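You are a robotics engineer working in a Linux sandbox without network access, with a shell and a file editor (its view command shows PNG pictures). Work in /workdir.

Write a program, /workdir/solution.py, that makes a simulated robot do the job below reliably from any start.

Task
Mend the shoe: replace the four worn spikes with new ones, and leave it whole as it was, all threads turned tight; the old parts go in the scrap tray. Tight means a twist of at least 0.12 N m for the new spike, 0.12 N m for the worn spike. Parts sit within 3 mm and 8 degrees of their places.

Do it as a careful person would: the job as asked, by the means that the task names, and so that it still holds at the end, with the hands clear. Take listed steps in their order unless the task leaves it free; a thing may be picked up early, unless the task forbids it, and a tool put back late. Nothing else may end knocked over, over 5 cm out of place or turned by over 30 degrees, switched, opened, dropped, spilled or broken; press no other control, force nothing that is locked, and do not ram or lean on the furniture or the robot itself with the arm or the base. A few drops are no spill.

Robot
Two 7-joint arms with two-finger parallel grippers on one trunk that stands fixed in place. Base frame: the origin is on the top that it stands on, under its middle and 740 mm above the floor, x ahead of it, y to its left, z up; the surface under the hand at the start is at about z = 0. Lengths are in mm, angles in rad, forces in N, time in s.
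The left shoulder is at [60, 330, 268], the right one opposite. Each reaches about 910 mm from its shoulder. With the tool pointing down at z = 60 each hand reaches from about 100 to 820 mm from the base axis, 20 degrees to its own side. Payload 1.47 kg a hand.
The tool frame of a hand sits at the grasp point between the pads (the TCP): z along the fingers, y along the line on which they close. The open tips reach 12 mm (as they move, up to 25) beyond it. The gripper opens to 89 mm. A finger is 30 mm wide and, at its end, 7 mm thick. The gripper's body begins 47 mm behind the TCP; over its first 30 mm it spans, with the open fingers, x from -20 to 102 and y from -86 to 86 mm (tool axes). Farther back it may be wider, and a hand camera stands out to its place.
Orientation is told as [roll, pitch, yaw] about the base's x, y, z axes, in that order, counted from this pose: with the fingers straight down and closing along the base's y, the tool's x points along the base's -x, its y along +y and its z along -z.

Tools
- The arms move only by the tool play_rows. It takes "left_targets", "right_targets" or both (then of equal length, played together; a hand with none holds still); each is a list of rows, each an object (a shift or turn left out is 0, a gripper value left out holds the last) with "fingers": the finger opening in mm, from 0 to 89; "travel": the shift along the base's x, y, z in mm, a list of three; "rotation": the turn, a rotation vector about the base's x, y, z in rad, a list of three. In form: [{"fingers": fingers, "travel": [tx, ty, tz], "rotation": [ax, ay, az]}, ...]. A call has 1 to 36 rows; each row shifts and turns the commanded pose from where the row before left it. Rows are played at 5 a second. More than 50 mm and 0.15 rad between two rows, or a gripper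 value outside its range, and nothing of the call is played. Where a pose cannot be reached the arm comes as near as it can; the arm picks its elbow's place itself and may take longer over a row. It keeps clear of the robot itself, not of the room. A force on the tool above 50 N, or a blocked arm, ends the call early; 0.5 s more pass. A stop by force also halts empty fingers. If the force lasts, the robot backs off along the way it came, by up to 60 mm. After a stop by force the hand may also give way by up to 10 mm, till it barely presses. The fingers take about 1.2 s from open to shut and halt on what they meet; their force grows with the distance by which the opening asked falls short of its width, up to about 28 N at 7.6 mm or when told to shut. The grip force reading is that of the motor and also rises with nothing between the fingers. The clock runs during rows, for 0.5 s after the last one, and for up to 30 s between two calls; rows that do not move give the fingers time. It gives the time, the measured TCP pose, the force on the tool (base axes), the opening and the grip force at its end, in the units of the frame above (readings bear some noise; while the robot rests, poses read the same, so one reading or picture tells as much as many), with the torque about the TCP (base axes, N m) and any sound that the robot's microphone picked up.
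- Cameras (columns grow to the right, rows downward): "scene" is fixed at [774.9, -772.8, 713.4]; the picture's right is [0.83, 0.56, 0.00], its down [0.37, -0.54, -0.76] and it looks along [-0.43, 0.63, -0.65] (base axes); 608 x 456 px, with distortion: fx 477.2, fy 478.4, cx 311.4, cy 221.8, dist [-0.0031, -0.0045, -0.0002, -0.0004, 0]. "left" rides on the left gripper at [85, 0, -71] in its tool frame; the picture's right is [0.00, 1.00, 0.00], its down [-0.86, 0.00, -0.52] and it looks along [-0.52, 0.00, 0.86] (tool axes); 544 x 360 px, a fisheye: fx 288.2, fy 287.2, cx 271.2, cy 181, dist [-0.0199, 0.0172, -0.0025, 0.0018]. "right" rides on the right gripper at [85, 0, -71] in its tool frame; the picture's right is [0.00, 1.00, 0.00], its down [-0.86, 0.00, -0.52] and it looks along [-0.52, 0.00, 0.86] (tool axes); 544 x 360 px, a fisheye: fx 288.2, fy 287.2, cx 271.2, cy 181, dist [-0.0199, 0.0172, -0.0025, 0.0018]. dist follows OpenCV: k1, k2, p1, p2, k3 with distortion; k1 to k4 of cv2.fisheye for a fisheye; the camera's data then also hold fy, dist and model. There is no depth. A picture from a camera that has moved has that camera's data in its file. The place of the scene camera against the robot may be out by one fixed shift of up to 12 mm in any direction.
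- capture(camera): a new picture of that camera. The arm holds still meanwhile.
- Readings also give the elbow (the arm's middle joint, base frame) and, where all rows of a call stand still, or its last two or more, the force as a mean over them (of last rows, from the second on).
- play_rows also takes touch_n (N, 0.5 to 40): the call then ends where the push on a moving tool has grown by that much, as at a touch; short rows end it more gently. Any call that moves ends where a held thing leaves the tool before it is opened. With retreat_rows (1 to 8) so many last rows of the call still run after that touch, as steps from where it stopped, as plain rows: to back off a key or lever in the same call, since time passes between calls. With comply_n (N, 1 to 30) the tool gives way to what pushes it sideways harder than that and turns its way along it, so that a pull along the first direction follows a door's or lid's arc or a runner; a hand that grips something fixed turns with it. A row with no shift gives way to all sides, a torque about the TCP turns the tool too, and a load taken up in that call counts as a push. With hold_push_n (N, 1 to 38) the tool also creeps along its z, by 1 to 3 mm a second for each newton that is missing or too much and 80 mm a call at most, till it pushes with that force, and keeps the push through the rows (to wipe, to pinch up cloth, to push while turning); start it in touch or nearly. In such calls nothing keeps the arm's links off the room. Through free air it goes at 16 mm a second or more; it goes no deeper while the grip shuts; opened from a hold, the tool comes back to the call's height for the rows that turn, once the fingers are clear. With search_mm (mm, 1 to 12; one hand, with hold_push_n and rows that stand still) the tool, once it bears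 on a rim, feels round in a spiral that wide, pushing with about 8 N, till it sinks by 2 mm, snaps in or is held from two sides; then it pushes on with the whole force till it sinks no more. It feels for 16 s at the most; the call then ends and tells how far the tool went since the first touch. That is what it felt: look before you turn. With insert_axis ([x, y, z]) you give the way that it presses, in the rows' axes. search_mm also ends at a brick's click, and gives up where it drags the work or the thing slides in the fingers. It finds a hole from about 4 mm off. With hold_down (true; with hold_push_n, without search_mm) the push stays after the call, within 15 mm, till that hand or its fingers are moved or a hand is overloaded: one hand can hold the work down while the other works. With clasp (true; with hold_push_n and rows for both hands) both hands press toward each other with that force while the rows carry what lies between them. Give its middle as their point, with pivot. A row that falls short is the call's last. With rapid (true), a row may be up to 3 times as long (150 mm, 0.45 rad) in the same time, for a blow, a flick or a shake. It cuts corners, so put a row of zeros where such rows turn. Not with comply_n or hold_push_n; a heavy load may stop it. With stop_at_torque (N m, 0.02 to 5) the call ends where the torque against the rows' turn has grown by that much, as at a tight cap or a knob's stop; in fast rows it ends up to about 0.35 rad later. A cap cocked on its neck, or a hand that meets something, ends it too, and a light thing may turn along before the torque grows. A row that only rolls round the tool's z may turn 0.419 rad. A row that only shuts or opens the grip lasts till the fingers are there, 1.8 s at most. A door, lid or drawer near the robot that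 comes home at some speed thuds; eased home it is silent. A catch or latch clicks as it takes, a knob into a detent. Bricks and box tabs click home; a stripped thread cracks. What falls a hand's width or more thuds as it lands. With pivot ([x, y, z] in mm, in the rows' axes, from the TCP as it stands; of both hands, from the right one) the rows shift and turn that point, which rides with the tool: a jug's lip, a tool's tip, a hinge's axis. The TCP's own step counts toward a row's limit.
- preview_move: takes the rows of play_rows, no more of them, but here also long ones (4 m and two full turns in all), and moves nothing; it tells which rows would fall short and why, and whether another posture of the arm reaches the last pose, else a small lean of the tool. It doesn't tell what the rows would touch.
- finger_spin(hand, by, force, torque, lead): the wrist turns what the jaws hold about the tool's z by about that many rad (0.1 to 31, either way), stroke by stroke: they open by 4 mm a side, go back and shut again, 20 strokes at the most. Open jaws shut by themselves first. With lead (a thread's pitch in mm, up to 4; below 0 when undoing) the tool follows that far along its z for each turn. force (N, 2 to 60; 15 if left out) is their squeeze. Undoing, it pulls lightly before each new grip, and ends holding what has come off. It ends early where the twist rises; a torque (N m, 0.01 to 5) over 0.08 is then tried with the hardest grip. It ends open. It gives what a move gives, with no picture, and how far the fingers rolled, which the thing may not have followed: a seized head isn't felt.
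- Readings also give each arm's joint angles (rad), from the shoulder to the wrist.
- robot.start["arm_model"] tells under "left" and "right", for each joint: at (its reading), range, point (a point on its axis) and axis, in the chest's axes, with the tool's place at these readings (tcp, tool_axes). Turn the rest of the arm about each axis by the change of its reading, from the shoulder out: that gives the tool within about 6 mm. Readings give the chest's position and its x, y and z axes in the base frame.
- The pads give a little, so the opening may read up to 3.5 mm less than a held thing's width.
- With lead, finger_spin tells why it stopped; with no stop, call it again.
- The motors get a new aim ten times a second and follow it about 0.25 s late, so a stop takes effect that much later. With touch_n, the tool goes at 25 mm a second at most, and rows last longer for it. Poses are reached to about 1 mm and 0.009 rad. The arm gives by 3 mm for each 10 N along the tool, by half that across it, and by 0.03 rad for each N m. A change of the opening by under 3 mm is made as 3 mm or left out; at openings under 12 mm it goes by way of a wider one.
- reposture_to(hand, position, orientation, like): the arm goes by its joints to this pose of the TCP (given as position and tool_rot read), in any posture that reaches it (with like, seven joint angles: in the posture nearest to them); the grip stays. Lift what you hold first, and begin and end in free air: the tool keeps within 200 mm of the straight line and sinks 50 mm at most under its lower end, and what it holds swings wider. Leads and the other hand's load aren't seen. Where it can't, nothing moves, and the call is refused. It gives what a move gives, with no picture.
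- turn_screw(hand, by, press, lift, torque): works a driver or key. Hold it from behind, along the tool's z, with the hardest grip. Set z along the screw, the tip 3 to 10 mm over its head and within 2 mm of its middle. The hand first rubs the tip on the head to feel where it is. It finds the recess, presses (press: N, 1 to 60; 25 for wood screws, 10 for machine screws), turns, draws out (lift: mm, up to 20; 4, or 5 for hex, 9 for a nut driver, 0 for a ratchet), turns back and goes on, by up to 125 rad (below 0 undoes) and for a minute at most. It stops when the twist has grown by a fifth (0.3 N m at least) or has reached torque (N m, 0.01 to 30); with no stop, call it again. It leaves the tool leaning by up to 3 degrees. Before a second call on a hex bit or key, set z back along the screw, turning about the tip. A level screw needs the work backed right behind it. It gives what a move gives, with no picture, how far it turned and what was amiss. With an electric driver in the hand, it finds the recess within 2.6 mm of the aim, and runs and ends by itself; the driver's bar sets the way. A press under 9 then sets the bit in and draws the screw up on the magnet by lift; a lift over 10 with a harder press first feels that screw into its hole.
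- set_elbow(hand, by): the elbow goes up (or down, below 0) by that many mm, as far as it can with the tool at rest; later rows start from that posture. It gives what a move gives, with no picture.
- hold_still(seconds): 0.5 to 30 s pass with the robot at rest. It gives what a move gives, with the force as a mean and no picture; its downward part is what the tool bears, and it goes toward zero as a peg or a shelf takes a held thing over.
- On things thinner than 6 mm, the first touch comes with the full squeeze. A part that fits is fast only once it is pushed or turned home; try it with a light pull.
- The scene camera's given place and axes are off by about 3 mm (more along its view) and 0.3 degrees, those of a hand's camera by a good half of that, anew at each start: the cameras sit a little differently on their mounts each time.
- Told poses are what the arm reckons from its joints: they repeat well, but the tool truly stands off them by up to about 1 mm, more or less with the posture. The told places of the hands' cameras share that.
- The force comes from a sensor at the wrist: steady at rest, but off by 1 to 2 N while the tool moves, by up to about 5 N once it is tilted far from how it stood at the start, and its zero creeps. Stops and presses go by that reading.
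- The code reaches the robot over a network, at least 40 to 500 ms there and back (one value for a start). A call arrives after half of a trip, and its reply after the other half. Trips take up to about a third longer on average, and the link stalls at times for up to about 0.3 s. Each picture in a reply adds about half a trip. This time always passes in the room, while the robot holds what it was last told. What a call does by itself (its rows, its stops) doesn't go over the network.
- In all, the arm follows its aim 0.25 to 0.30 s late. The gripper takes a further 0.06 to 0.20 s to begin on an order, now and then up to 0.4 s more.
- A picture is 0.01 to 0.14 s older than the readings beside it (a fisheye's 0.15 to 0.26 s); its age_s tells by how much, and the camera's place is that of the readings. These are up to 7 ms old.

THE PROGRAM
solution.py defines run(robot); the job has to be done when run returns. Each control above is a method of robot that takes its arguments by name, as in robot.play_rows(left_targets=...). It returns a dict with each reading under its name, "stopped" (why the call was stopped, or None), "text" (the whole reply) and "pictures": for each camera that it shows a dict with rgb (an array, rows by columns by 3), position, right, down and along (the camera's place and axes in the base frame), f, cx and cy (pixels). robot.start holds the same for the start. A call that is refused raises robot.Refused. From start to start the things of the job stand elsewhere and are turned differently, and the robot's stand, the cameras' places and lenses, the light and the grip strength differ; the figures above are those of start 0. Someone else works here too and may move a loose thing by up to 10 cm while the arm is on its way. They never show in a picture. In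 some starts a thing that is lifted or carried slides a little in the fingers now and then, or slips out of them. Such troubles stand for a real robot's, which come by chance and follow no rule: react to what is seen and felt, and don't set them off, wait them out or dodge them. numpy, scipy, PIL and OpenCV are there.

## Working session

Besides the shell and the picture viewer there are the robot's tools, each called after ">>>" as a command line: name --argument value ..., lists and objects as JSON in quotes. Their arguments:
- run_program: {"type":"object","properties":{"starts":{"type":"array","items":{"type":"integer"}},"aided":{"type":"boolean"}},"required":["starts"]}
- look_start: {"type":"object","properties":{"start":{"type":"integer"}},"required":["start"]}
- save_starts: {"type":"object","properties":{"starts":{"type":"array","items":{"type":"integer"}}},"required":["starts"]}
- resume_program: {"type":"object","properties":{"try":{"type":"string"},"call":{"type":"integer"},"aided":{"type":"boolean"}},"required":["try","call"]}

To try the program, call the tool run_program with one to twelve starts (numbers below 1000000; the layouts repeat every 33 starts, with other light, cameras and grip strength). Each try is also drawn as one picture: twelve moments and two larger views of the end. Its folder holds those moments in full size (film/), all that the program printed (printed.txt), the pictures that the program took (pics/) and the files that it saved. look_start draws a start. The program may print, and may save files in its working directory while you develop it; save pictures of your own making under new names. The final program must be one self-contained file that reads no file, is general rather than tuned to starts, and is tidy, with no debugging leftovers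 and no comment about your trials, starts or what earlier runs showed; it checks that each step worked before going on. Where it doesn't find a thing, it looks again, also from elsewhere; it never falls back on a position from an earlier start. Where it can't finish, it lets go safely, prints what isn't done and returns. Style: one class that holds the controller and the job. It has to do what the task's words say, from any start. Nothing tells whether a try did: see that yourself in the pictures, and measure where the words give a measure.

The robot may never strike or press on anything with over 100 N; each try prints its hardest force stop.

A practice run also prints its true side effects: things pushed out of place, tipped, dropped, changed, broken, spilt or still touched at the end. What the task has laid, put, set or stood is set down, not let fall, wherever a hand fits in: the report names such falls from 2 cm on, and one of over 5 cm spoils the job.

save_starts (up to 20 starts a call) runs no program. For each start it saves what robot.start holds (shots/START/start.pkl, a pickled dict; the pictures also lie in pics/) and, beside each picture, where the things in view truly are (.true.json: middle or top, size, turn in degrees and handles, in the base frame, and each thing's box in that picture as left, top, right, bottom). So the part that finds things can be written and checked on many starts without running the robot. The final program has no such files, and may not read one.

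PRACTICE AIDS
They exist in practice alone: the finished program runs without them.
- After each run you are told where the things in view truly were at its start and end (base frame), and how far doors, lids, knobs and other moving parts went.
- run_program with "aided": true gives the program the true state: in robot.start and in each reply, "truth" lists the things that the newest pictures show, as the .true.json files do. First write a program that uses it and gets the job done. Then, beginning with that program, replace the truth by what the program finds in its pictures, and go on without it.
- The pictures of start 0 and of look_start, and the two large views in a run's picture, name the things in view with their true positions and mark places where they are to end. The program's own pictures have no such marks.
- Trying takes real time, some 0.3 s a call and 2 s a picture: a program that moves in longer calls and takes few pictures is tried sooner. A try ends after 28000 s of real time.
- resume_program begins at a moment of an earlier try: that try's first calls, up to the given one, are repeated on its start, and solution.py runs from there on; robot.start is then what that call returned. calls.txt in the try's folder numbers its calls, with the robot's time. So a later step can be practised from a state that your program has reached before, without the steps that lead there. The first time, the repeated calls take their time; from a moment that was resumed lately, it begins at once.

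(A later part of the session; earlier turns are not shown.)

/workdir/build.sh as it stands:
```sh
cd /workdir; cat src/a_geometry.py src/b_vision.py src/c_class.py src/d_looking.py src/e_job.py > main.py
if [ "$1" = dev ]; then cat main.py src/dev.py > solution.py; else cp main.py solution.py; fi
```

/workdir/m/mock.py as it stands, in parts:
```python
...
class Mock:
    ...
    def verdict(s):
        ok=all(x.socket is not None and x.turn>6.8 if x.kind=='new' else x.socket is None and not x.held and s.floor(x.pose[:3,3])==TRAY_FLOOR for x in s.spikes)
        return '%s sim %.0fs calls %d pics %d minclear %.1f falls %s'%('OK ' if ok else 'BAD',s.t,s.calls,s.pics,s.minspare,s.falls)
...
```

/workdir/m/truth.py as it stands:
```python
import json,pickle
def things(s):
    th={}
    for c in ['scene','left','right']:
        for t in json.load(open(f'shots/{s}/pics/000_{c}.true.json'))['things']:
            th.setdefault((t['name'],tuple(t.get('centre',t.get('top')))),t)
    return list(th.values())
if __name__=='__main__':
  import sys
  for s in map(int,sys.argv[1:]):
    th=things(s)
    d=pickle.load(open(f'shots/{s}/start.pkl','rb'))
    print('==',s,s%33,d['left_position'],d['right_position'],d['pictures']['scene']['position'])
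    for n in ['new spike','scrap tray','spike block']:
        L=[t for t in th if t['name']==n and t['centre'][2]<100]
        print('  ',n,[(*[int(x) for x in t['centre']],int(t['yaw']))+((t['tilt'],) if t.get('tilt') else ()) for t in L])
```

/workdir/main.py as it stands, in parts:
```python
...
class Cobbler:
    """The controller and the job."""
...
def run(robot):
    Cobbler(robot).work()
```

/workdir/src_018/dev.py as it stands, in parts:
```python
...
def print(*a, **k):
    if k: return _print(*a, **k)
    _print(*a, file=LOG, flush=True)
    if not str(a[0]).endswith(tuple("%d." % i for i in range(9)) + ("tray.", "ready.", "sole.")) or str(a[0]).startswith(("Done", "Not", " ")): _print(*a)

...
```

```bash
cd /workdir; cat mock_b.txt | cut -c1-160 | grep -v close; cat lg.sh; grep -n "==\|failed" runs/022_start92/log.txt | cut -c1-120
```

```text
26 OK  sim 810s calls 409 pics 44 minclear 3.0 falls [] cpu 82s
59 OK  sim 768s calls 385 pics 40 minclear 3.0 falls [] cpu 65s
92 OK  sim 826s calls 419 pics 50 minclear 0.1 falls [] cpu 109s
       That failed: there is no free way for the arm.
       That failed: there is no free way for the arm.
22 OK  sim 816s calls 407 pics 44 minclear 6.5 falls [] cpu 75s
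55 OK  sim 843s calls 424 pics 49 minclear -5.3 falls [] cpu 98s
       That failed: there is no free way for the arm.
88 OK  sim 764s calls 386 pics 42 minclear 7.3 falls [] cpu 62s
13 OK  sim 732s calls 370 pics 41 minclear 9.2 falls [] cpu 48s
46 OK  sim 711s calls 358 pics 40 minclear 8.6 falls [] cpu 61s
79 OK  sim 725s calls 369 pics 41 minclear 9.2 falls [] cpu 54s
28 OK  sim 667s calls 348 pics 37 minclear 13.9 falls [] cpu 74s
61 OK  sim 683s calls 351 pics 38 minclear 13.9 falls [] cpu 40s
94 OK  sim 664s calls 342 pics 37 minclear 13.9 falls [] cpu 40s
# lg.sh run from to : compact log
sed -n "$2,$3p" runs/$1/log.txt | grep -v -E "^(Fetching|Starting|Laying|Unscrewing|Getting|Tight)" | sed -E 's/shoe .* new \[/new [/; s/ worn \[\] scr [0-9]//; s/travel><genexpr>>swing/sw/; s/look>capture capture/LOOK/; s/; the commanded pose.*//; s/\.0([],])/\1/g; s/ Tz [-0-9.]+//; s/stopped in row ([0-9]+) .... ?t? hand.: /STOP \1 /; s/the force on the tool changed by as much as was asked/touch/; s/ r \[[^]]*\]//' | cut -c1-${4:-210}
1:== getting ready
28:== unscrewing the worn spike in socket 1
54:== laying worn spike 1 in the tray
68:== fetching a new spike for socket 1
85:  That failed: the fingers didn't close on a spike's rim.
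92:== FAILED
93:== fetching a new spike for socket 1
113:== starting a new spike in socket 1
124:== fetching a new spike for socket 1
143:== starting a new spike in socket 1
179:== unscrewing the worn spike in socket 5
209:== laying worn spike 2 in the tray
222:== fetching a new spike for socket 5
232:  That failed: there is no free way for the arm.
238:== FAILED
239:== fetching a new spike for socket 5
259:== starting a new spike in socket 5
295:== unscrewing the worn spike in socket 6
319:== laying worn spike 3 in the tray
335:== fetching a new spike for socket 6
356:== starting a new spike in socket 6
365:== fetching a new spike for socket 6
383:== starting a new spike in socket 6
419:== unscrewing the worn spike in socket 8
445:== laying worn spike 4 in the tray
459:== fetching a new spike for socket 8
469:  That failed: there is no free way for the arm.
475:== FAILED
476:== fetching a new spike for socket 8
486:  That failed: there is no free way for the arm.
492:== FAILED
493:== fetching a new spike for socket 8
500:  That failed: there is no free way for the arm.
506:== FAILED
507:== fetching a new spike for socket 8
514:  That failed: there is no free way for the arm.
520:== FAILED
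521:== fetching a new spike for socket 8
528:  That failed: there is no free way for the arm.
534:== FAILED
535:== fetching a new spike for socket 8
542:  That failed: there is no free way for the arm.
548:== FAILED
549:== fetching a new spike for socket 8
556:  That failed: there is no free way for the arm.
562:== FAILED
563:== fetching a new spike for socket 8
570:  That failed: there is no free way for the arm.
576:== FAILED
577:== fetching a new spike for socket 8
602:== fetching a new spike for socket 8
624:== starting a new spike in socket 8
634:== fetching a new spike for socket 8
652:== starting a new spike in socket 8
687:== checking the work
```

```bash
cd /workdir; grep -n "==\|failed" runs/022_start88/log.txt | cut -c1-120; grep -n "failed" runs/022_start94/log.txt
```

```text
1:== getting ready
29:== unscrewing the worn spike in socket 1
60:== laying worn spike 1 in the tray
72:== fetching a new spike for socket 1
94:== starting a new spike in socket 1
131:== unscrewing the worn spike in socket 5
156:== laying worn spike 2 in the tray
169:== fetching a new spike for socket 5
194:  That failed: there is no free way for the arm.
200:== FAILED
201:== fetching a new spike for socket 5
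221:== starting a new spike in socket 5
259:== unscrewing the worn spike in socket 6
283:== laying worn spike 3 in the tray
296:== fetching a new spike for socket 6
309:  That failed: there is no free way for the arm.
315:== FAILED
316:== fetching a new spike for socket 6
323:  That failed: there is no free way for the arm.
329:== FAILED
330:== fetching a new spike for socket 6
362:== starting a new spike in socket 6
371:== fetching a new spike for socket 6
389:== starting a new spike in socket 6
424:== unscrewing the worn spike in socket 8
449:== laying worn spike 4 in the tray
462:== fetching a new spike for socket 8
503:== fetching a new spike for socket 8
526:== fetching a new spike for socket 8
545:== starting a new spike in socket 8
555:== fetching a new spike for socket 8
573:== starting a new spike in socket 8
608:== checking the work
75:  That failed: the fingers didn't close on a spike's rim.
```

```bash
cd /workdir; sh lg.sh 022_start92 68 112 230; echo ......; sh lg.sh 022_start92 459 602 230
```

```text
== fetching a new spike for socket 1
53 <genexpr>>swing>reposture l   t 117.8 p [233.3, 172.4, 112] F [0.1, 0, 0] w 35.8 q [0.208, -0.62, 0.607, 2.847, 0.328, 1.021, -0.552] 
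54 <genexpr>>swing>reposture l   t 119.6 p [330.9, 116.9, 137.8] F [-0.1, 0, 0] w 35.8 q [0.604, -0.117, -0.044, 2.424, 0.199, 1.07, -0.096] 
55 <genexpr>>swing>reposture l   t 121.8 p [179.1, -127.8, 289.6] F [0.1, 0.1, 0.2] w 35.8 q [0.517, -0.354, 0.815, 2.22, 0.012, 0.855, -0.661] 
56 <genexpr>>swing>reposture l   t 123.3 p [73, -127.7, 181.3] F [0.2, -0.2, 0.4] w 35.8 q [0.801, -0.239, 0.749, 2.494, 0.346, 0.494, -0.286] 
57 look_at>LOOK left
   new [[296, -251, 7], [148, -209, 7], [73, -184, 7], [274, -362, 7]]
   locate 1 [  73.07 -183.87    7.  ] tilt 0 misfit 0.046 floor 0.0 truth [73, -184, 7] tilt 0 err [0.07 0.13 0.  ]
58 <genexpr>>swing>reposture l   t 127.7 p [63.3, -173.8, 87.6] F [0.1, -0.2, 0.2] w 35.8 q [0.951, 0.316, 0.66, 2.187, -0.545, 0.648, -1.922] 
59 fetch>move l 1x{'travel': [-0.1, -0.21, 0.71]} {'touch_n': 10.0} t 128.7 p [63.3, -174, 88.8] F [0.2, -0.1, 0.2] w 35.8  
60 fetch>LOOK left
   new [[73, -184, 7], [296, -251, 7], [148, -209, 7]]
   locate 2 [  72.2  -183.35    7.  ] tilt 0 misfit 0.048 floor 0.0 truth [73, -184, 7] tilt 0 err [-0.8   0.65  0.  ]
61 fetch>pick_up>move l 5x{'travel': [0.79, -0.88, -7.98]} {'touch_n': 10.0} t 132.3 p [66.9, -178.6, 48.7] F [0.1, -0.2, 0.2] w 35.8  
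62 fetch>pick_up>feel_toward l 14x{'travel': [0.2, -0.16, -1.39]} {'touch_n': 5} t 135.9 p [70, -181.1, 28.8] F [0.2, -0.2, 0] w 35.8  
63 fetch>pick_up>shut l 1x{'fingers': 0}  t 137.6 p [70, -181.3, 28.8] F [-0.1, -0.4, 0.3] w 0.0  
  That failed: the fingers didn't close on a spike's rim.
64 back_off>release l 1x{'fingers': 36.0}  t 139.2 p [70, -181.2, 28.8] F [0, -0.1, 0.3] w 35.8  
65 back_off>withdraw l 7x{'travel': [-1.06, 1.06, 8.44]} {'touch_n': 10.0} t 142.7 p [61.9, -173.5, 88.2] F [0.2, -0.2, 0.4] w 35.8  
66 back_off>LOOK scene
   new [[147, -207, 7], [295, -248, 7], [274, -359, 7]]
67 back_off>LOOK left
   new [[105, -94, 7], [147, -207, 7], [295, -248, 7]]
== FAILED
== fetching a new spike for socket 1
68 <genexpr>>swing>reposture l   t 148.2 p [73.5, -127.9, 181.9] F [-0.4, -0.2, 0.2] w 35.8 q [0.815, -0.236, 0.733, 2.494, 0.332, 0.494, -0.272] 
69 <genexpr>>swing>reposture l   t 150.9 p [97.7, -93.9, 189.6] F [-0.2, -0.1, 0] w 35.8 q [0.927, -0.119, 0.539, 2.269, 0.077, 0.976, -1.723] 
70 look_at>LOOK left
   new [[104, -94, 7], [148, -209, 7], [274, -361, 7], [295, -248, 7]]
   locate 1 [103.64 -93.82   7.  ] tilt 0 misfit 0.058 floor 0.0 truth [104, -94, 7] tilt 0 err [-0.36  0.18  0.  ]
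71 <genexpr>>swing>reposture l   t 155.7 p [98.6, -163.8, 155.6] F [-0.3, -0.4, -0.1] w 35.8 q [0.908, -0.04, 0.599, 2.52, 0.14, 0.166, -1.162] 
72 <genexpr>>swing>reposture l   t 157.5 p [102.6, -93.4, 130.7] F [0.2, -0.5, 0.2] w 35.8 q [0.944, 0.014, 0.67, 2.349, -0.478, 0.853, -1.201] 
73 fetch>move l 5x{'travel': [0.03, -0.08, -8.02]} {'touch_n': 10.0} t 160.0 p [102.3, -94.3, 90.5] F [0.1, -0.2, 0.4] w 35.8  
74 fetch>LOOK left
   new [[104, -94, 7], [148, -209, 7], [295, -248, 7]]
   locate 2 [102.91 -93.85   7.  ] tilt 0 misfit 0.048 floor 0.0 truth [104, -94, 7] tilt 0 err [-1.09  0.15  0.  ]
75 fetch>pick_up>move l 4x{'travel': [-0.07, 0.11, -9.97]} {'touch_n': 10.0} t 163.5 p [102.5, -93.7, 50.6] F [-0.2, -0.1, 0.3] w 35.8  
76 fetch>pick_up>feel_toward l 14x{'travel': [-0.03, -0.01, -1.43]} {'touch_n': 5} t 167.2 p [102.7, -93.5, 30.7] F [0, -0.3, 0.1] w 35.8  
77 fetch>pick_up>shut l 1x{'fingers': 0}  t 168.9 p [102.6, -93.5, 30.9] F [0, -0.3, 0.4] w 24.3  
78 fetch>pick_up>withdraw l 9x{'travel': [0, 0, 8.89]} {'touch_n': 10.0} t 173.0 p [101.7, -93.6, 111.4] F [0, -0.5, 0.1] w 24.3  
79 look_in_hand>LOOK left
   new [[148, -209, 7], [295, -248, 7]]
   inside [ 7.77  0.   22.6 ] axis [-0.34 -0.   -0.94] truth [103, -94, 87] tilt 0 err [-0.99  0.35  0.5 ]
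......
== fetching a new spike for socket 8
349 <genexpr>>swing>reposture l   t 763.2 p [152, 154.3, 111.8] F [0.9, -0.5, 0.2] w 35.8 q [1.925, -1.162, -1, 2.918, -0.766, 1.353, -1.977] 
350 <genexpr>>swing>reposture l   t 764.6 p [134.4, 153.8, 150.3] F [0.5, -0.4, 0.2] w 35.8 q [1.731, -1.253, -1.203, 2.831, -0.426, 1.368, -1.855] 
351 <genexpr>>swing>reposture l   t 767.4 p [305.6, 61.4, 312.2] F [0.4, -0.3, 0.5] w 35.8 q [1.389, -0.417, -0.538, 2.145, -0.051, 1.395, -1.948] 
352 <genexpr>>swing>reposture l   t 770.2 p [204.7, -211.7, 252] F [0.6, -0.3, 0.3] w 35.8 q [1.086, 0.403, 0.119, 1.454, 0.279, 1.424, -2.007] 
353 look_at>LOOK left
   new [[148, -209, 7]]
   locate 1 [ 147.99 -209.39    7.  ] tilt 0 misfit 0.053 floor 0.0 truth [148, -209, 7] tilt 0 err [-0.01 -0.39  0.  ]
354 fetch>shove l 1x{'fingers': 0}  t 776.8 p [204.1, -212.8, 250.3] F [0.7, -0.6, 0.8] w 0.0  
  That failed: there is no free way for the arm.
355 back_off>release l 1x{'fingers': 36.0}  t 788.9 p [204.2, -212.8, 250.6] F [0.6, -0.7, 0.3] w 35.8  
356 back_off>LOOK scene
   new [[147, -207, 7]]
357 back_off>LOOK left
   new [[148, -209, 7]]
== FAILED
== fetching a new spike for socket 8
358 <genexpr>>swing>reposture l   t 796.0 p [307.1, 63.4, 317.5] F [0.7, -0.5, 0.3] w 35.8 q [1.377, -0.428, -0.518, 2.14, -0.072, 1.401, -1.932] 
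359 <genexpr>>swing>reposture l   t 798.2 p [133.8, 154.4, 149.9] F [0.6, -0.3, 0.5] w 35.8 q [1.737, -1.244, -1.206, 2.827, -0.421, 1.37, -1.864] 
360 <genexpr>>swing>reposture l   t 800.5 p [349.2, 19.3, 364.3] F [0.4, -0.1, 0.1] w 35.8 q [1.41, -0.093, -0.529, 1.719, -0.086, 1.616, -1.365] 
361 <genexpr>>swing>reposture l   t 802.8 p [220.4, -259.4, 167.1] F [0.6, -0.6, 0.5] w 35.8 q [1.148, 1.073, 0.087, 0.579, 0.243, 1.881, -0.864] 
362 look_at>LOOK left
   new [[148, -209, 7]]
   locate 1 [ 148.61 -209.63    7.  ] tilt 0 misfit 0.059 floor 0.0 truth [148, -209, 7] tilt 0 err [ 0.61 -0.63  0.  ]
363 fetch>shove l 1x{'fingers': 0}  t 808.5 p [220.8, -259.2, 167.2] F [0.6, -0.3, 0.5] w 0.0  
  That failed: there is no free way for the arm.
364 back_off>release l 1x{'fingers': 36.0}  t 819.6 p [220.8, -259.2, 167.2] F [0.7, -0.3, 0.6] w 35.8  
365 back_off>LOOK scene
   new [[149, -210, 7]]
366 back_off>LOOK left
   new [[148, -209, 7]]
== FAILED
== fetching a new spike for socket 8
367 <genexpr>>swing>reposture l   t 824.8 p [237.3, -259.8, 235.9] F [0.3, -0.4, 0.3] w 35.8 q [1.203, 0.824, -0.005, 0.796, 0.194, 1.754, 0.688] 
368 look_at>LOOK left
   new [[148, -209, 7]]
   locate 1 [ 148.77 -209.23    7.  ] tilt 0 misfit 0.078 floor 0.0 truth [148, -209, 7] tilt 0 err [ 0.77 -0.23  0.  ]
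369 fetch>shove l 1x{'fingers': 0}  t 831.1 p [237.1, -259.9, 235.9] F [0.5, -0.4, 0.3] w 0.0  
  That failed: there is no free way for the arm.
370 back_off>release l 1x{'fingers': 36.0}  t 843.0 p [237.1, -259.9, 235.8] F [0.3, -0.2, 0.1] w 35.8  
371 back_off>LOOK scene
   new [[149, -209, 7]]
372 back_off>LOOK left
   new [[148, -209, 7]]
== FAILED
== fetching a new spike for socket 8
373 <genexpr>>swing>reposture l   t 846.5 p [237.1, -259.9, 235.9] F [0.5, -0.2, 0.3] w 35.8 q [1.203, 0.824, -0.005, 0.796, 0.194, 1.754, 0.686] 
374 look_at>LOOK left
   new [[148, -209, 7]]
   locate 1 [ 148.68 -209.21    7.  ] tilt 0 misfit 0.080 floor 0.0 truth [148, -209, 7] tilt 0 err [ 0.68 -0.21  0.  ]
375 fetch>shove l 1x{'fingers': 0}  t 852.8 p [237.1, -259.9, 235.8] F [0.5, -0.2, 0.2] w 0.0  
  That failed: there is no free way for the arm.
376 back_off>release l 1x{'fingers': 36.0}  t 863.6 p [237.1, -259.9, 235.8] F [0.4, -0.3, 0.4] w 35.8  
377 back_off>LOOK scene
   new [[149, -209, 7]]
378 back_off>LOOK left
   new [[148, -209, 7]]
== FAILED
== fetching a new spike for socket 8
379 <genexpr>>swing>reposture l   t 869.8 p [196.5, -180.3, 250.9] F [0.5, -0.3, 0.2] w 35.8 q [1.114, 0.141, 0.063, 1.843, 0.374, 1.14, -1.597] 
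380 look_at>LOOK left
   new [[148, -210, 7]]
   locate 1 [ 148.39 -209.62    7.  ] tilt 0 misfit 0.059 floor 0.0 truth [148, -209, 7] tilt 0 err [ 0.39 -0.62  0.  ]
381 fetch>shove l 1x{'fingers': 0}  t 875.4 p [196.6, -180.5, 250.9] F [0.4, -0.2, 0.3] w 0.0  
  That failed: there is no free way for the arm.
382 back_off>release l 1x{'fingers': 36.0}  t 886.7 p [196.6, -180.5, 250.9] F [0.3, -0.5, 0.4] w 35.8  
383 back_off>LOOK scene
   new [[147, -207, 7]]
384 back_off>LOOK left
   new [[148, -210, 7]]
== FAILED
== fetching a new spike for socket 8
385 <genexpr>>swing>reposture l   t 890.6 p [204.5, -210.1, 251] F [0.2, -0.4, 0.5] w 35.8 q [1.079, 0.4, 0.126, 1.463, 0.278, 1.422, -2.005] 
386 look_at>LOOK left
   new [[148, -210, 7]]
   locate 1 [ 148.02 -209.63    7.  ] tilt 0 misfit 0.054 floor 0.0 truth [148, -209, 7] tilt 0 err [ 0.02 -0.63  0.  ]
387 fetch>shove l 1x{'fingers': 0}  t 896.4 p [204.6, -209.9, 251] F [0.3, 0.1, 0.3] w 0.0  
  That failed: there is no free way for the arm.
388 back_off>release l 1x{'fingers': 36.0}  t 908.9 p [204.6, -209.9, 250.9] F [0.2, 0, 0.3] w 35.8  
389 back_off>LOOK scene
   new [[147, -207, 7]]
390 back_off>LOOK left
   new [[148, -210, 7]]
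== FAILED
== fetching a new spike for socket 8
391 <genexpr>>swing>reposture l   t 912.5 p [204.6, -209.9, 250.9] F [0.1, 0.1, 0.3] w 35.8 q [1.079, 0.398, 0.124, 1.466, 0.278, 1.421, -2.004] 
392 look_at>LOOK left
   new [[148, -210, 7]]
   locate 1 [ 147.88 -209.56    7.  ] tilt 0 misfit 0.053 floor 0.0 truth [148, -209, 7] tilt 0 err [-0.12 -0.56  0.  ]
393 fetch>shove l 1x{'fingers': 0}  t 918.7 p [204.6, -209.9, 250.9] F [0.2, -0.1, 0.5] w 0.0  
  That failed: there is no free way for the arm.
394 back_off>release l 1x{'fingers': 36.0}  t 931.0 p [204.6, -209.9, 250.9] F [0.1, -0.2, 0.6] w 35.8  
395 back_off>LOOK scene
   new [[147, -207, 7]]
396 back_off>LOOK left
   new [[148, -210, 7]]
== FAILED
== fetching a new spike for socket 8
397 <genexpr>>swing>reposture l   t 937.5 p [237.1, -260.9, 235.7] F [0.3, -0.3, 0.4] w 35.8 q [1.213, 0.833, -0.028, 0.784, 0.208, 1.761, 0.681] 
398 look_at>LOOK left
   new [[148, -209, 7]]
   locate 1 [ 148.74 -209.4     7.  ] tilt 0 misfit 0.083 floor 0.0 truth [148, -209, 7] tilt 0 err [ 0.74 -0.4   0.  ]
399 fetch>shove l 1x{'fingers': 0}  t 943.8 p [237.2, -260.9, 235.7] F [0.2, -0.2, 0.6] w 0.0  
  That failed: there is no free way for the arm.
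400 back_off>release l 1x{'fingers': 36.0}  t 955.3 p [237.2, -260.9, 235.7] F [0.1, -0.3, 0.6] w 35.8  
401 back_off>LOOK scene
   new [[149, -209, 7]]
402 back_off>LOOK left
   new [[148, -209, 7]]
== FAILED
== fetching a new spike for socket 8
403 <genexpr>>swing>reposture l   t 960.9 p [176.6, -159.5, 250.7] F [0, -0.4, 0.6] w 35.8 q [1.204, -0.063, 0.04, 2.128, 0.342, 0.871, -1.049] 
404 look_at>LOOK left
   new [[149, -209, 7]]
   locate 1 [ 148.66 -209.36    7.  ] tilt 0 misfit 0.053 floor 0.0 truth [148, -209, 7] tilt 0 err [ 0.66 -0.36  0.  ]
405 fetch>shove l 1x{'fingers': 0}  t 966.6 p [176.6, -159.8, 250.5] F [0.1, -0.4, 0.5] w 0.0  
406 <genexpr>>swing>reposture l   t 976.2 p [115.6, -102.1, 286.1] F [0.3, -0.5, 0.7] w 0.0 q [1.196, -0.202, 0.077, 2.129, 0.379, 1.182, -0.634] 
407 <genexpr>>swing>reposture l   t 977.7 p [50.4, -136.4, 149.2] F [0.4, -0.1, 0.3] w 0.0 q [1.278, 0.021, 0.278, 2.293, 0.161, 0.719, -0.318] 
408 <genexpr>>swing>reposture l   t 979.9 p [98.1, -125.1, 125.6] F [0.3, -0.2, 0.5] w 0.0 q [1.215, 0.192, 0.469, 2.155, -0.607, 1.021, 0.62] 
409 <genexpr>>swing>reposture l   t 982.7 p [108.3, -177.2, 88.7] F [0.4, -0.2, 0.7] w 0.0 q [1.011, 0.62, 0.888, 2.012, -1.333, 1.405, 2.182] 
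410 <genexpr>>swing>reposture l   t 984.0 p [95.9, -198.4, 96.4] F [0.6, -0.4, 0.7] w 0.0 q [0.995, 0.667, 0.951, 2.002, -1.456, 1.438, 2.424] 
411 fetch>shove>move l 9x{'travel': [6.56, -1.75, -5.76]} {'touch_n': 10.0} t 988.1 p [155.7, -212.9, 43.5] F [0.1, -0.6, 0.9] w 0.0  
412 fetch>shove>move l 1x{'travel': [-0.78, -1.24, 1.06], 'rotation': [-0, 0, 0]}  t 989.2 p [154.7, -214.8, 45.1] F [0.2, -0.4, 0.5] w 0.0  
413 fetch>shove>feel_toward l 10x{'travel': [0.02, 0.07, -1.45]} {'touch_n': 3.0} t 992.0 p [154.6, -214.1, 30.2] F [0.2, -0.3, 0.9] w 0.0  
414 fetch>shove l 17x{'travel': [-2.84, 0.76, 0]} {'touch_n': 12} t 996.3 p [106.5, -200, 29.9] F [0.4, -0.4, 0.7] w 0.0  
415 fetch>shove>move l 2x{'travel': [0, 0, 6]} {'touch_n': 10.0} t 997.7 p [106.7, -200.2, 41.9] F [0.3, -0.8, 0.3] w 0.0  
416 fetch>shove>move l 6x{'travel': [8.04, -2.32, 0.44]} {'touch_n': 10.0} t 1000.5 p [155.6, -214, 44.4] F [0.5, -0.6, 0.5] w 0.0  
417 fetch>shove>move l 9x{'travel': [-6.63, 1.73, 5.78]} {'touch_n': 10.0} t 1004.7 p [95.4, -198, 96.8] F [0.4, -0.6, 0.4] w 0.0  
418 <genexpr>>swing>reposture l   t 1008.8 p [109, -177.2, 90.5] F [0.1, -0.4, 0.5] w 0.0 q [1.023, 0.6, 0.867, 2.016, -1.321, 1.384, 2.171] 
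419 <genexpr>>swing>reposture l   t 1011.6 p [98, -125.1, 125.5] F [0.3, -0.2, 0.3] w 0.0 q [1.192, 0.194, 0.492, 2.157, -0.614, 1.021, 0.627] 
420 <genexpr>>swing>reposture l   t 1013.7 p [50.3, -136.7, 149] F [0.3, -0.1, 0.1] w 0.0 q [1.279, 0.023, 0.272, 2.293, 0.164, 0.719, -0.321] 
421 <genexpr>>swing>reposture l   t 1015.3 p [114.9, -101.7, 286.8] F [-0.1, 0, 0.9] w 0.0 q [1.147, -0.208, 0.127, 2.133, 0.384, 1.182, -0.635] 
422 <genexpr>>swing>reposture l   t 1016.8 p [177.4, -160.4, 251.2] F [0.3, -0.3, 0.5] w 0.0 q [1.136, -0.058, 0.105, 2.117, 0.346, 0.881, -1.047] 
423 fetch>shove>release l 1x{'fingers': 36.0}  t 1018.5 p [176.9, -159.9, 251.1] F [0, -0.2, 0.5] w 35.8  
== fetching a new spike for socket 8
```

```bash
cd /workdir; sh lg.sh 022_start94 58 100 230
```

```text
   new [[119, -97, 7], [80, 117, 7], [382, -21, 7], [169, 80, 7]]
== fetching a new spike for socket 1
44 <genexpr>>swing>reposture l   t 95.7 p [500.3, 307.9, 112.3] F [0, 0.2, -0.2] w 35.6 q [0.096, 0.073, -0.045, 2.316, 0.003, 0.75, 1.094] 
45 <genexpr>>swing>reposture l   t 97.4 p [458.9, 104.5, 184.6] F [-0.1, 0, -0.1] w 35.6 q [0.304, -0.136, 0.147, 2.403, 0.363, 0.651, 0.539] 
46 <genexpr>>swing>reposture l   t 99.3 p [370.5, -27.9, 133.3] F [-0.2, 0.2, -0.2] w 35.6 q [0.499, 0.141, 0.365, 2.169, -0.066, 0.838, 1.428] 
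47 look_at>LOOK left
   new [[382, -20, 7], [167, 76, 7], [119, -97, 7], [80, 117, 7]]
   locate 1 [382.57 -19.94   7.  ] tilt 0 misfit 0.058 floor 0.0 truth [383, -20, 7] tilt 0 err [-0.43  0.06  0.  ]
48 <genexpr>>swing>reposture l   t 102.2 p [382.9, -19.8, 89.2] F [0.4, -0.1, 0] w 35.6 q [0.424, 0.244, 0.41, 2.194, -0.15, 0.731, 0.675] 
49 fetch>move l 1x{'travel': [-0.33, -0.14, 0.3], 'rotation': [-0, 0, -0]} {'touch_n': 10.0} t 103.2 p [382.1, -19.9, 89.7] F [0.4, 0.1, 0] w 35.6  
50 fetch>LOOK left
   new [[381, -20, 7], [167, 76, 7], [119, -97, 7], [80, 117, 7]]
   locate 2 [382.12 -19.84   7.  ] tilt 0 misfit 0.062 floor 0.0 truth [383, -20, 7] tilt 0 err [-0.88  0.16  0.  ]
51 fetch>pick_up>move l 5x{'travel': [0, 0.01, -8.04]} {'touch_n': 10.0} t 106.4 p [382.4, -20.4, 49.7] F [0.1, -0.1, -0.2] w 35.6  
52 fetch>pick_up>feel_toward l 14x{'travel': [-0.02, 0.04, -1.44]} {'touch_n': 5} t 110.0 p [382.2, -20.1, 30] F [0, -0.2, 0.1] w 35.6  
53 fetch>pick_up>shut l 1x{'fingers': 0}  t 111.5 p [382.2, -20.1, 30] F [0.3, -0.1, 0] w 0.0  
  That failed: the fingers didn't close on a spike's rim.
54 back_off>release l 1x{'fingers': 36.0}  t 113.3 p [382.2, -20, 30] F [0.2, 0.1, -0.1] w 36.0  
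55 back_off>withdraw l 6x{'travel': [-0.01, -0.05, 10]} {'touch_n': 10.0} t 116.5 p [382.1, -19.8, 90.1] F [0.1, -0.1, -0.4] w 36.0  
56 back_off>LOOK scene
   new [[124, -101, 7], [82, 115, 7], [382, -20, 7], [167, 76, 7]]
57 back_off>LOOK left
   new [[438, -42, 7], [124, -101, 7], [82, 115, 7], [167, 76, 7]]
== FAILED
== fetching a new spike for socket 1
58 <genexpr>>swing>reposture l   t 119.8 p [424.7, -42, 133.2] F [0.2, 0.2, 0.2] w 36.0 q [0.459, 0.295, 0.36, 1.974, -0.131, 0.897, 0.89] 
59 look_at>LOOK left
   new [[438, -42, 7], [124, -101, 7], [82, 115, 7], [167, 76, 7]]
   locate 1 [438.9  -41.71   7.  ] tilt 0 misfit 0.050 floor 0.0 truth [439, -42, 7] tilt 0 err [-0.1   0.29  0.  ]
60 <genexpr>>swing>reposture l   t 122.2 p [439.5, -41.8, 88.8] F [0.4, 0.5, -0.3] w 36.0 q [0.499, 0.396, 0.297, 1.965, -0.154, 0.806, 1.141] 
61 fetch>move l 1x{'travel': [-0.6, 0.09, 0.7]} {'touch_n': 10.0} t 123.2 p [439, -41.4, 89.9] F [0.2, 0.2, -0.3] w 36.0  
62 fetch>LOOK left
   new [[438, -42, 7], [124, -101, 7], [82, 115, 7], [167, 76, 7]]
   locate 2 [439.07 -41.63   7.  ] tilt 0 misfit 0.048 floor 0.0 truth [439, -42, 7] tilt 0 err [0.07 0.37 0.  ]
63 fetch>pick_up>move l 5x{'travel': [0.01, -0.05, -8.08]} {'touch_n': 10.0} t 126.3 p [438, -41.7, 49.4] F [0.3, -0.1, -0.3] w 36.0  
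64 fetch>pick_up>feel_toward l 14x{'travel': [0.08, 0, -1.42]} {'touch_n': 5} t 129.9 p [439.6, -41.4, 29.8] F [0.2, 0.2, -0.2] w 36.0  
65 fetch>pick_up>shut l 1x{'fingers': 0}  t 131.5 p [439.5, -41.5, 29.8] F [0.1, 0, 0] w 24.8  
66 fetch>pick_up>withdraw l 6x{'travel': [0, -0.09, 10]} {'touch_n': 10.0} t 134.7 p [439.6, -42.1, 90.4] F [0.4, 0.3, -0.2] w 24.8  
67 look_in_hand>LOOK left
   new [[124, -101, 7], [82, 115, 7], [167, 76, 7]]
   inside [-0.5  0.  22.8] axis [ 0.   -0.01 -1.  ] truth [439, -42, 68] tilt 0 err [ 0.12 -0.06 -0.4 ]
```

```bash
cd /workdir; sh build.sh; mkdir -p cases; cat > t52.py <<'EOF'
# collect route cases that are hard
import sys,os,pickle,copy
from mock import *
for n in map(int,sys.argv[1:]):
    m=Mock(n,0,0,n); cases=[]
    old=Cobbler.route
    def route(c,goal,wanted):
        t=time.time(); r=old(c,goal,wanted)
        if r is None or time.time()-t>1.0:
            st=copy.deepcopy({k:v for k,v in vars(c).items() if k not in('robot','sightings','box_patches')})
            if not any(np.allclose(goal,g) for _,g,_ in cases): cases.append((st,goal,r is None))
        return r
    Cobbler.route=route
    import io,contextlib
    with contextlib.redirect_stdout(io.StringIO()): run(m)
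    Cobbler.route=old
    print(n,m.verdict(),len(cases),sum(c[2] for c in cases),flush=True)
    pickle.dump(cases,open('cases/%d.pkl'%n,'wb'))
EOF
export OMP_NUM_THREADS=1; (timeout 550 python t52.py 92 55 26 6 > o1.txt 2>&1 &) ; timeout 550 python t52.py 59 88 22 20 7; cat o1.txt
```

```text
59 OK  sim 768s calls 385 pics 40 minclear 3.0 falls [] 10 7
88 OK  sim 764s calls 386 pics 42 minclear 7.3 falls [] 12 5
22 OK  sim 816s calls 407 pics 44 minclear 6.5 falls [] 14 9
20 OK  sim 807s calls 402 pics 59 minclear 14.1 falls [] 20 18
7 OK  sim 746s calls 373 pics 42 minclear 11.7 falls [] 4 3
92 OK  sim 826s calls 419 pics 50 minclear 0.1 falls [] 16 13
55 OK  sim 843s calls 424 pics 49 minclear -5.3 falls [] 14 10
26 OK  sim 810s calls 409 pics 44 minclear 3.0 falls [] 18 15
6 OK  sim 717s calls 364 pics 44 minclear 14.3 falls [] 5 5
```

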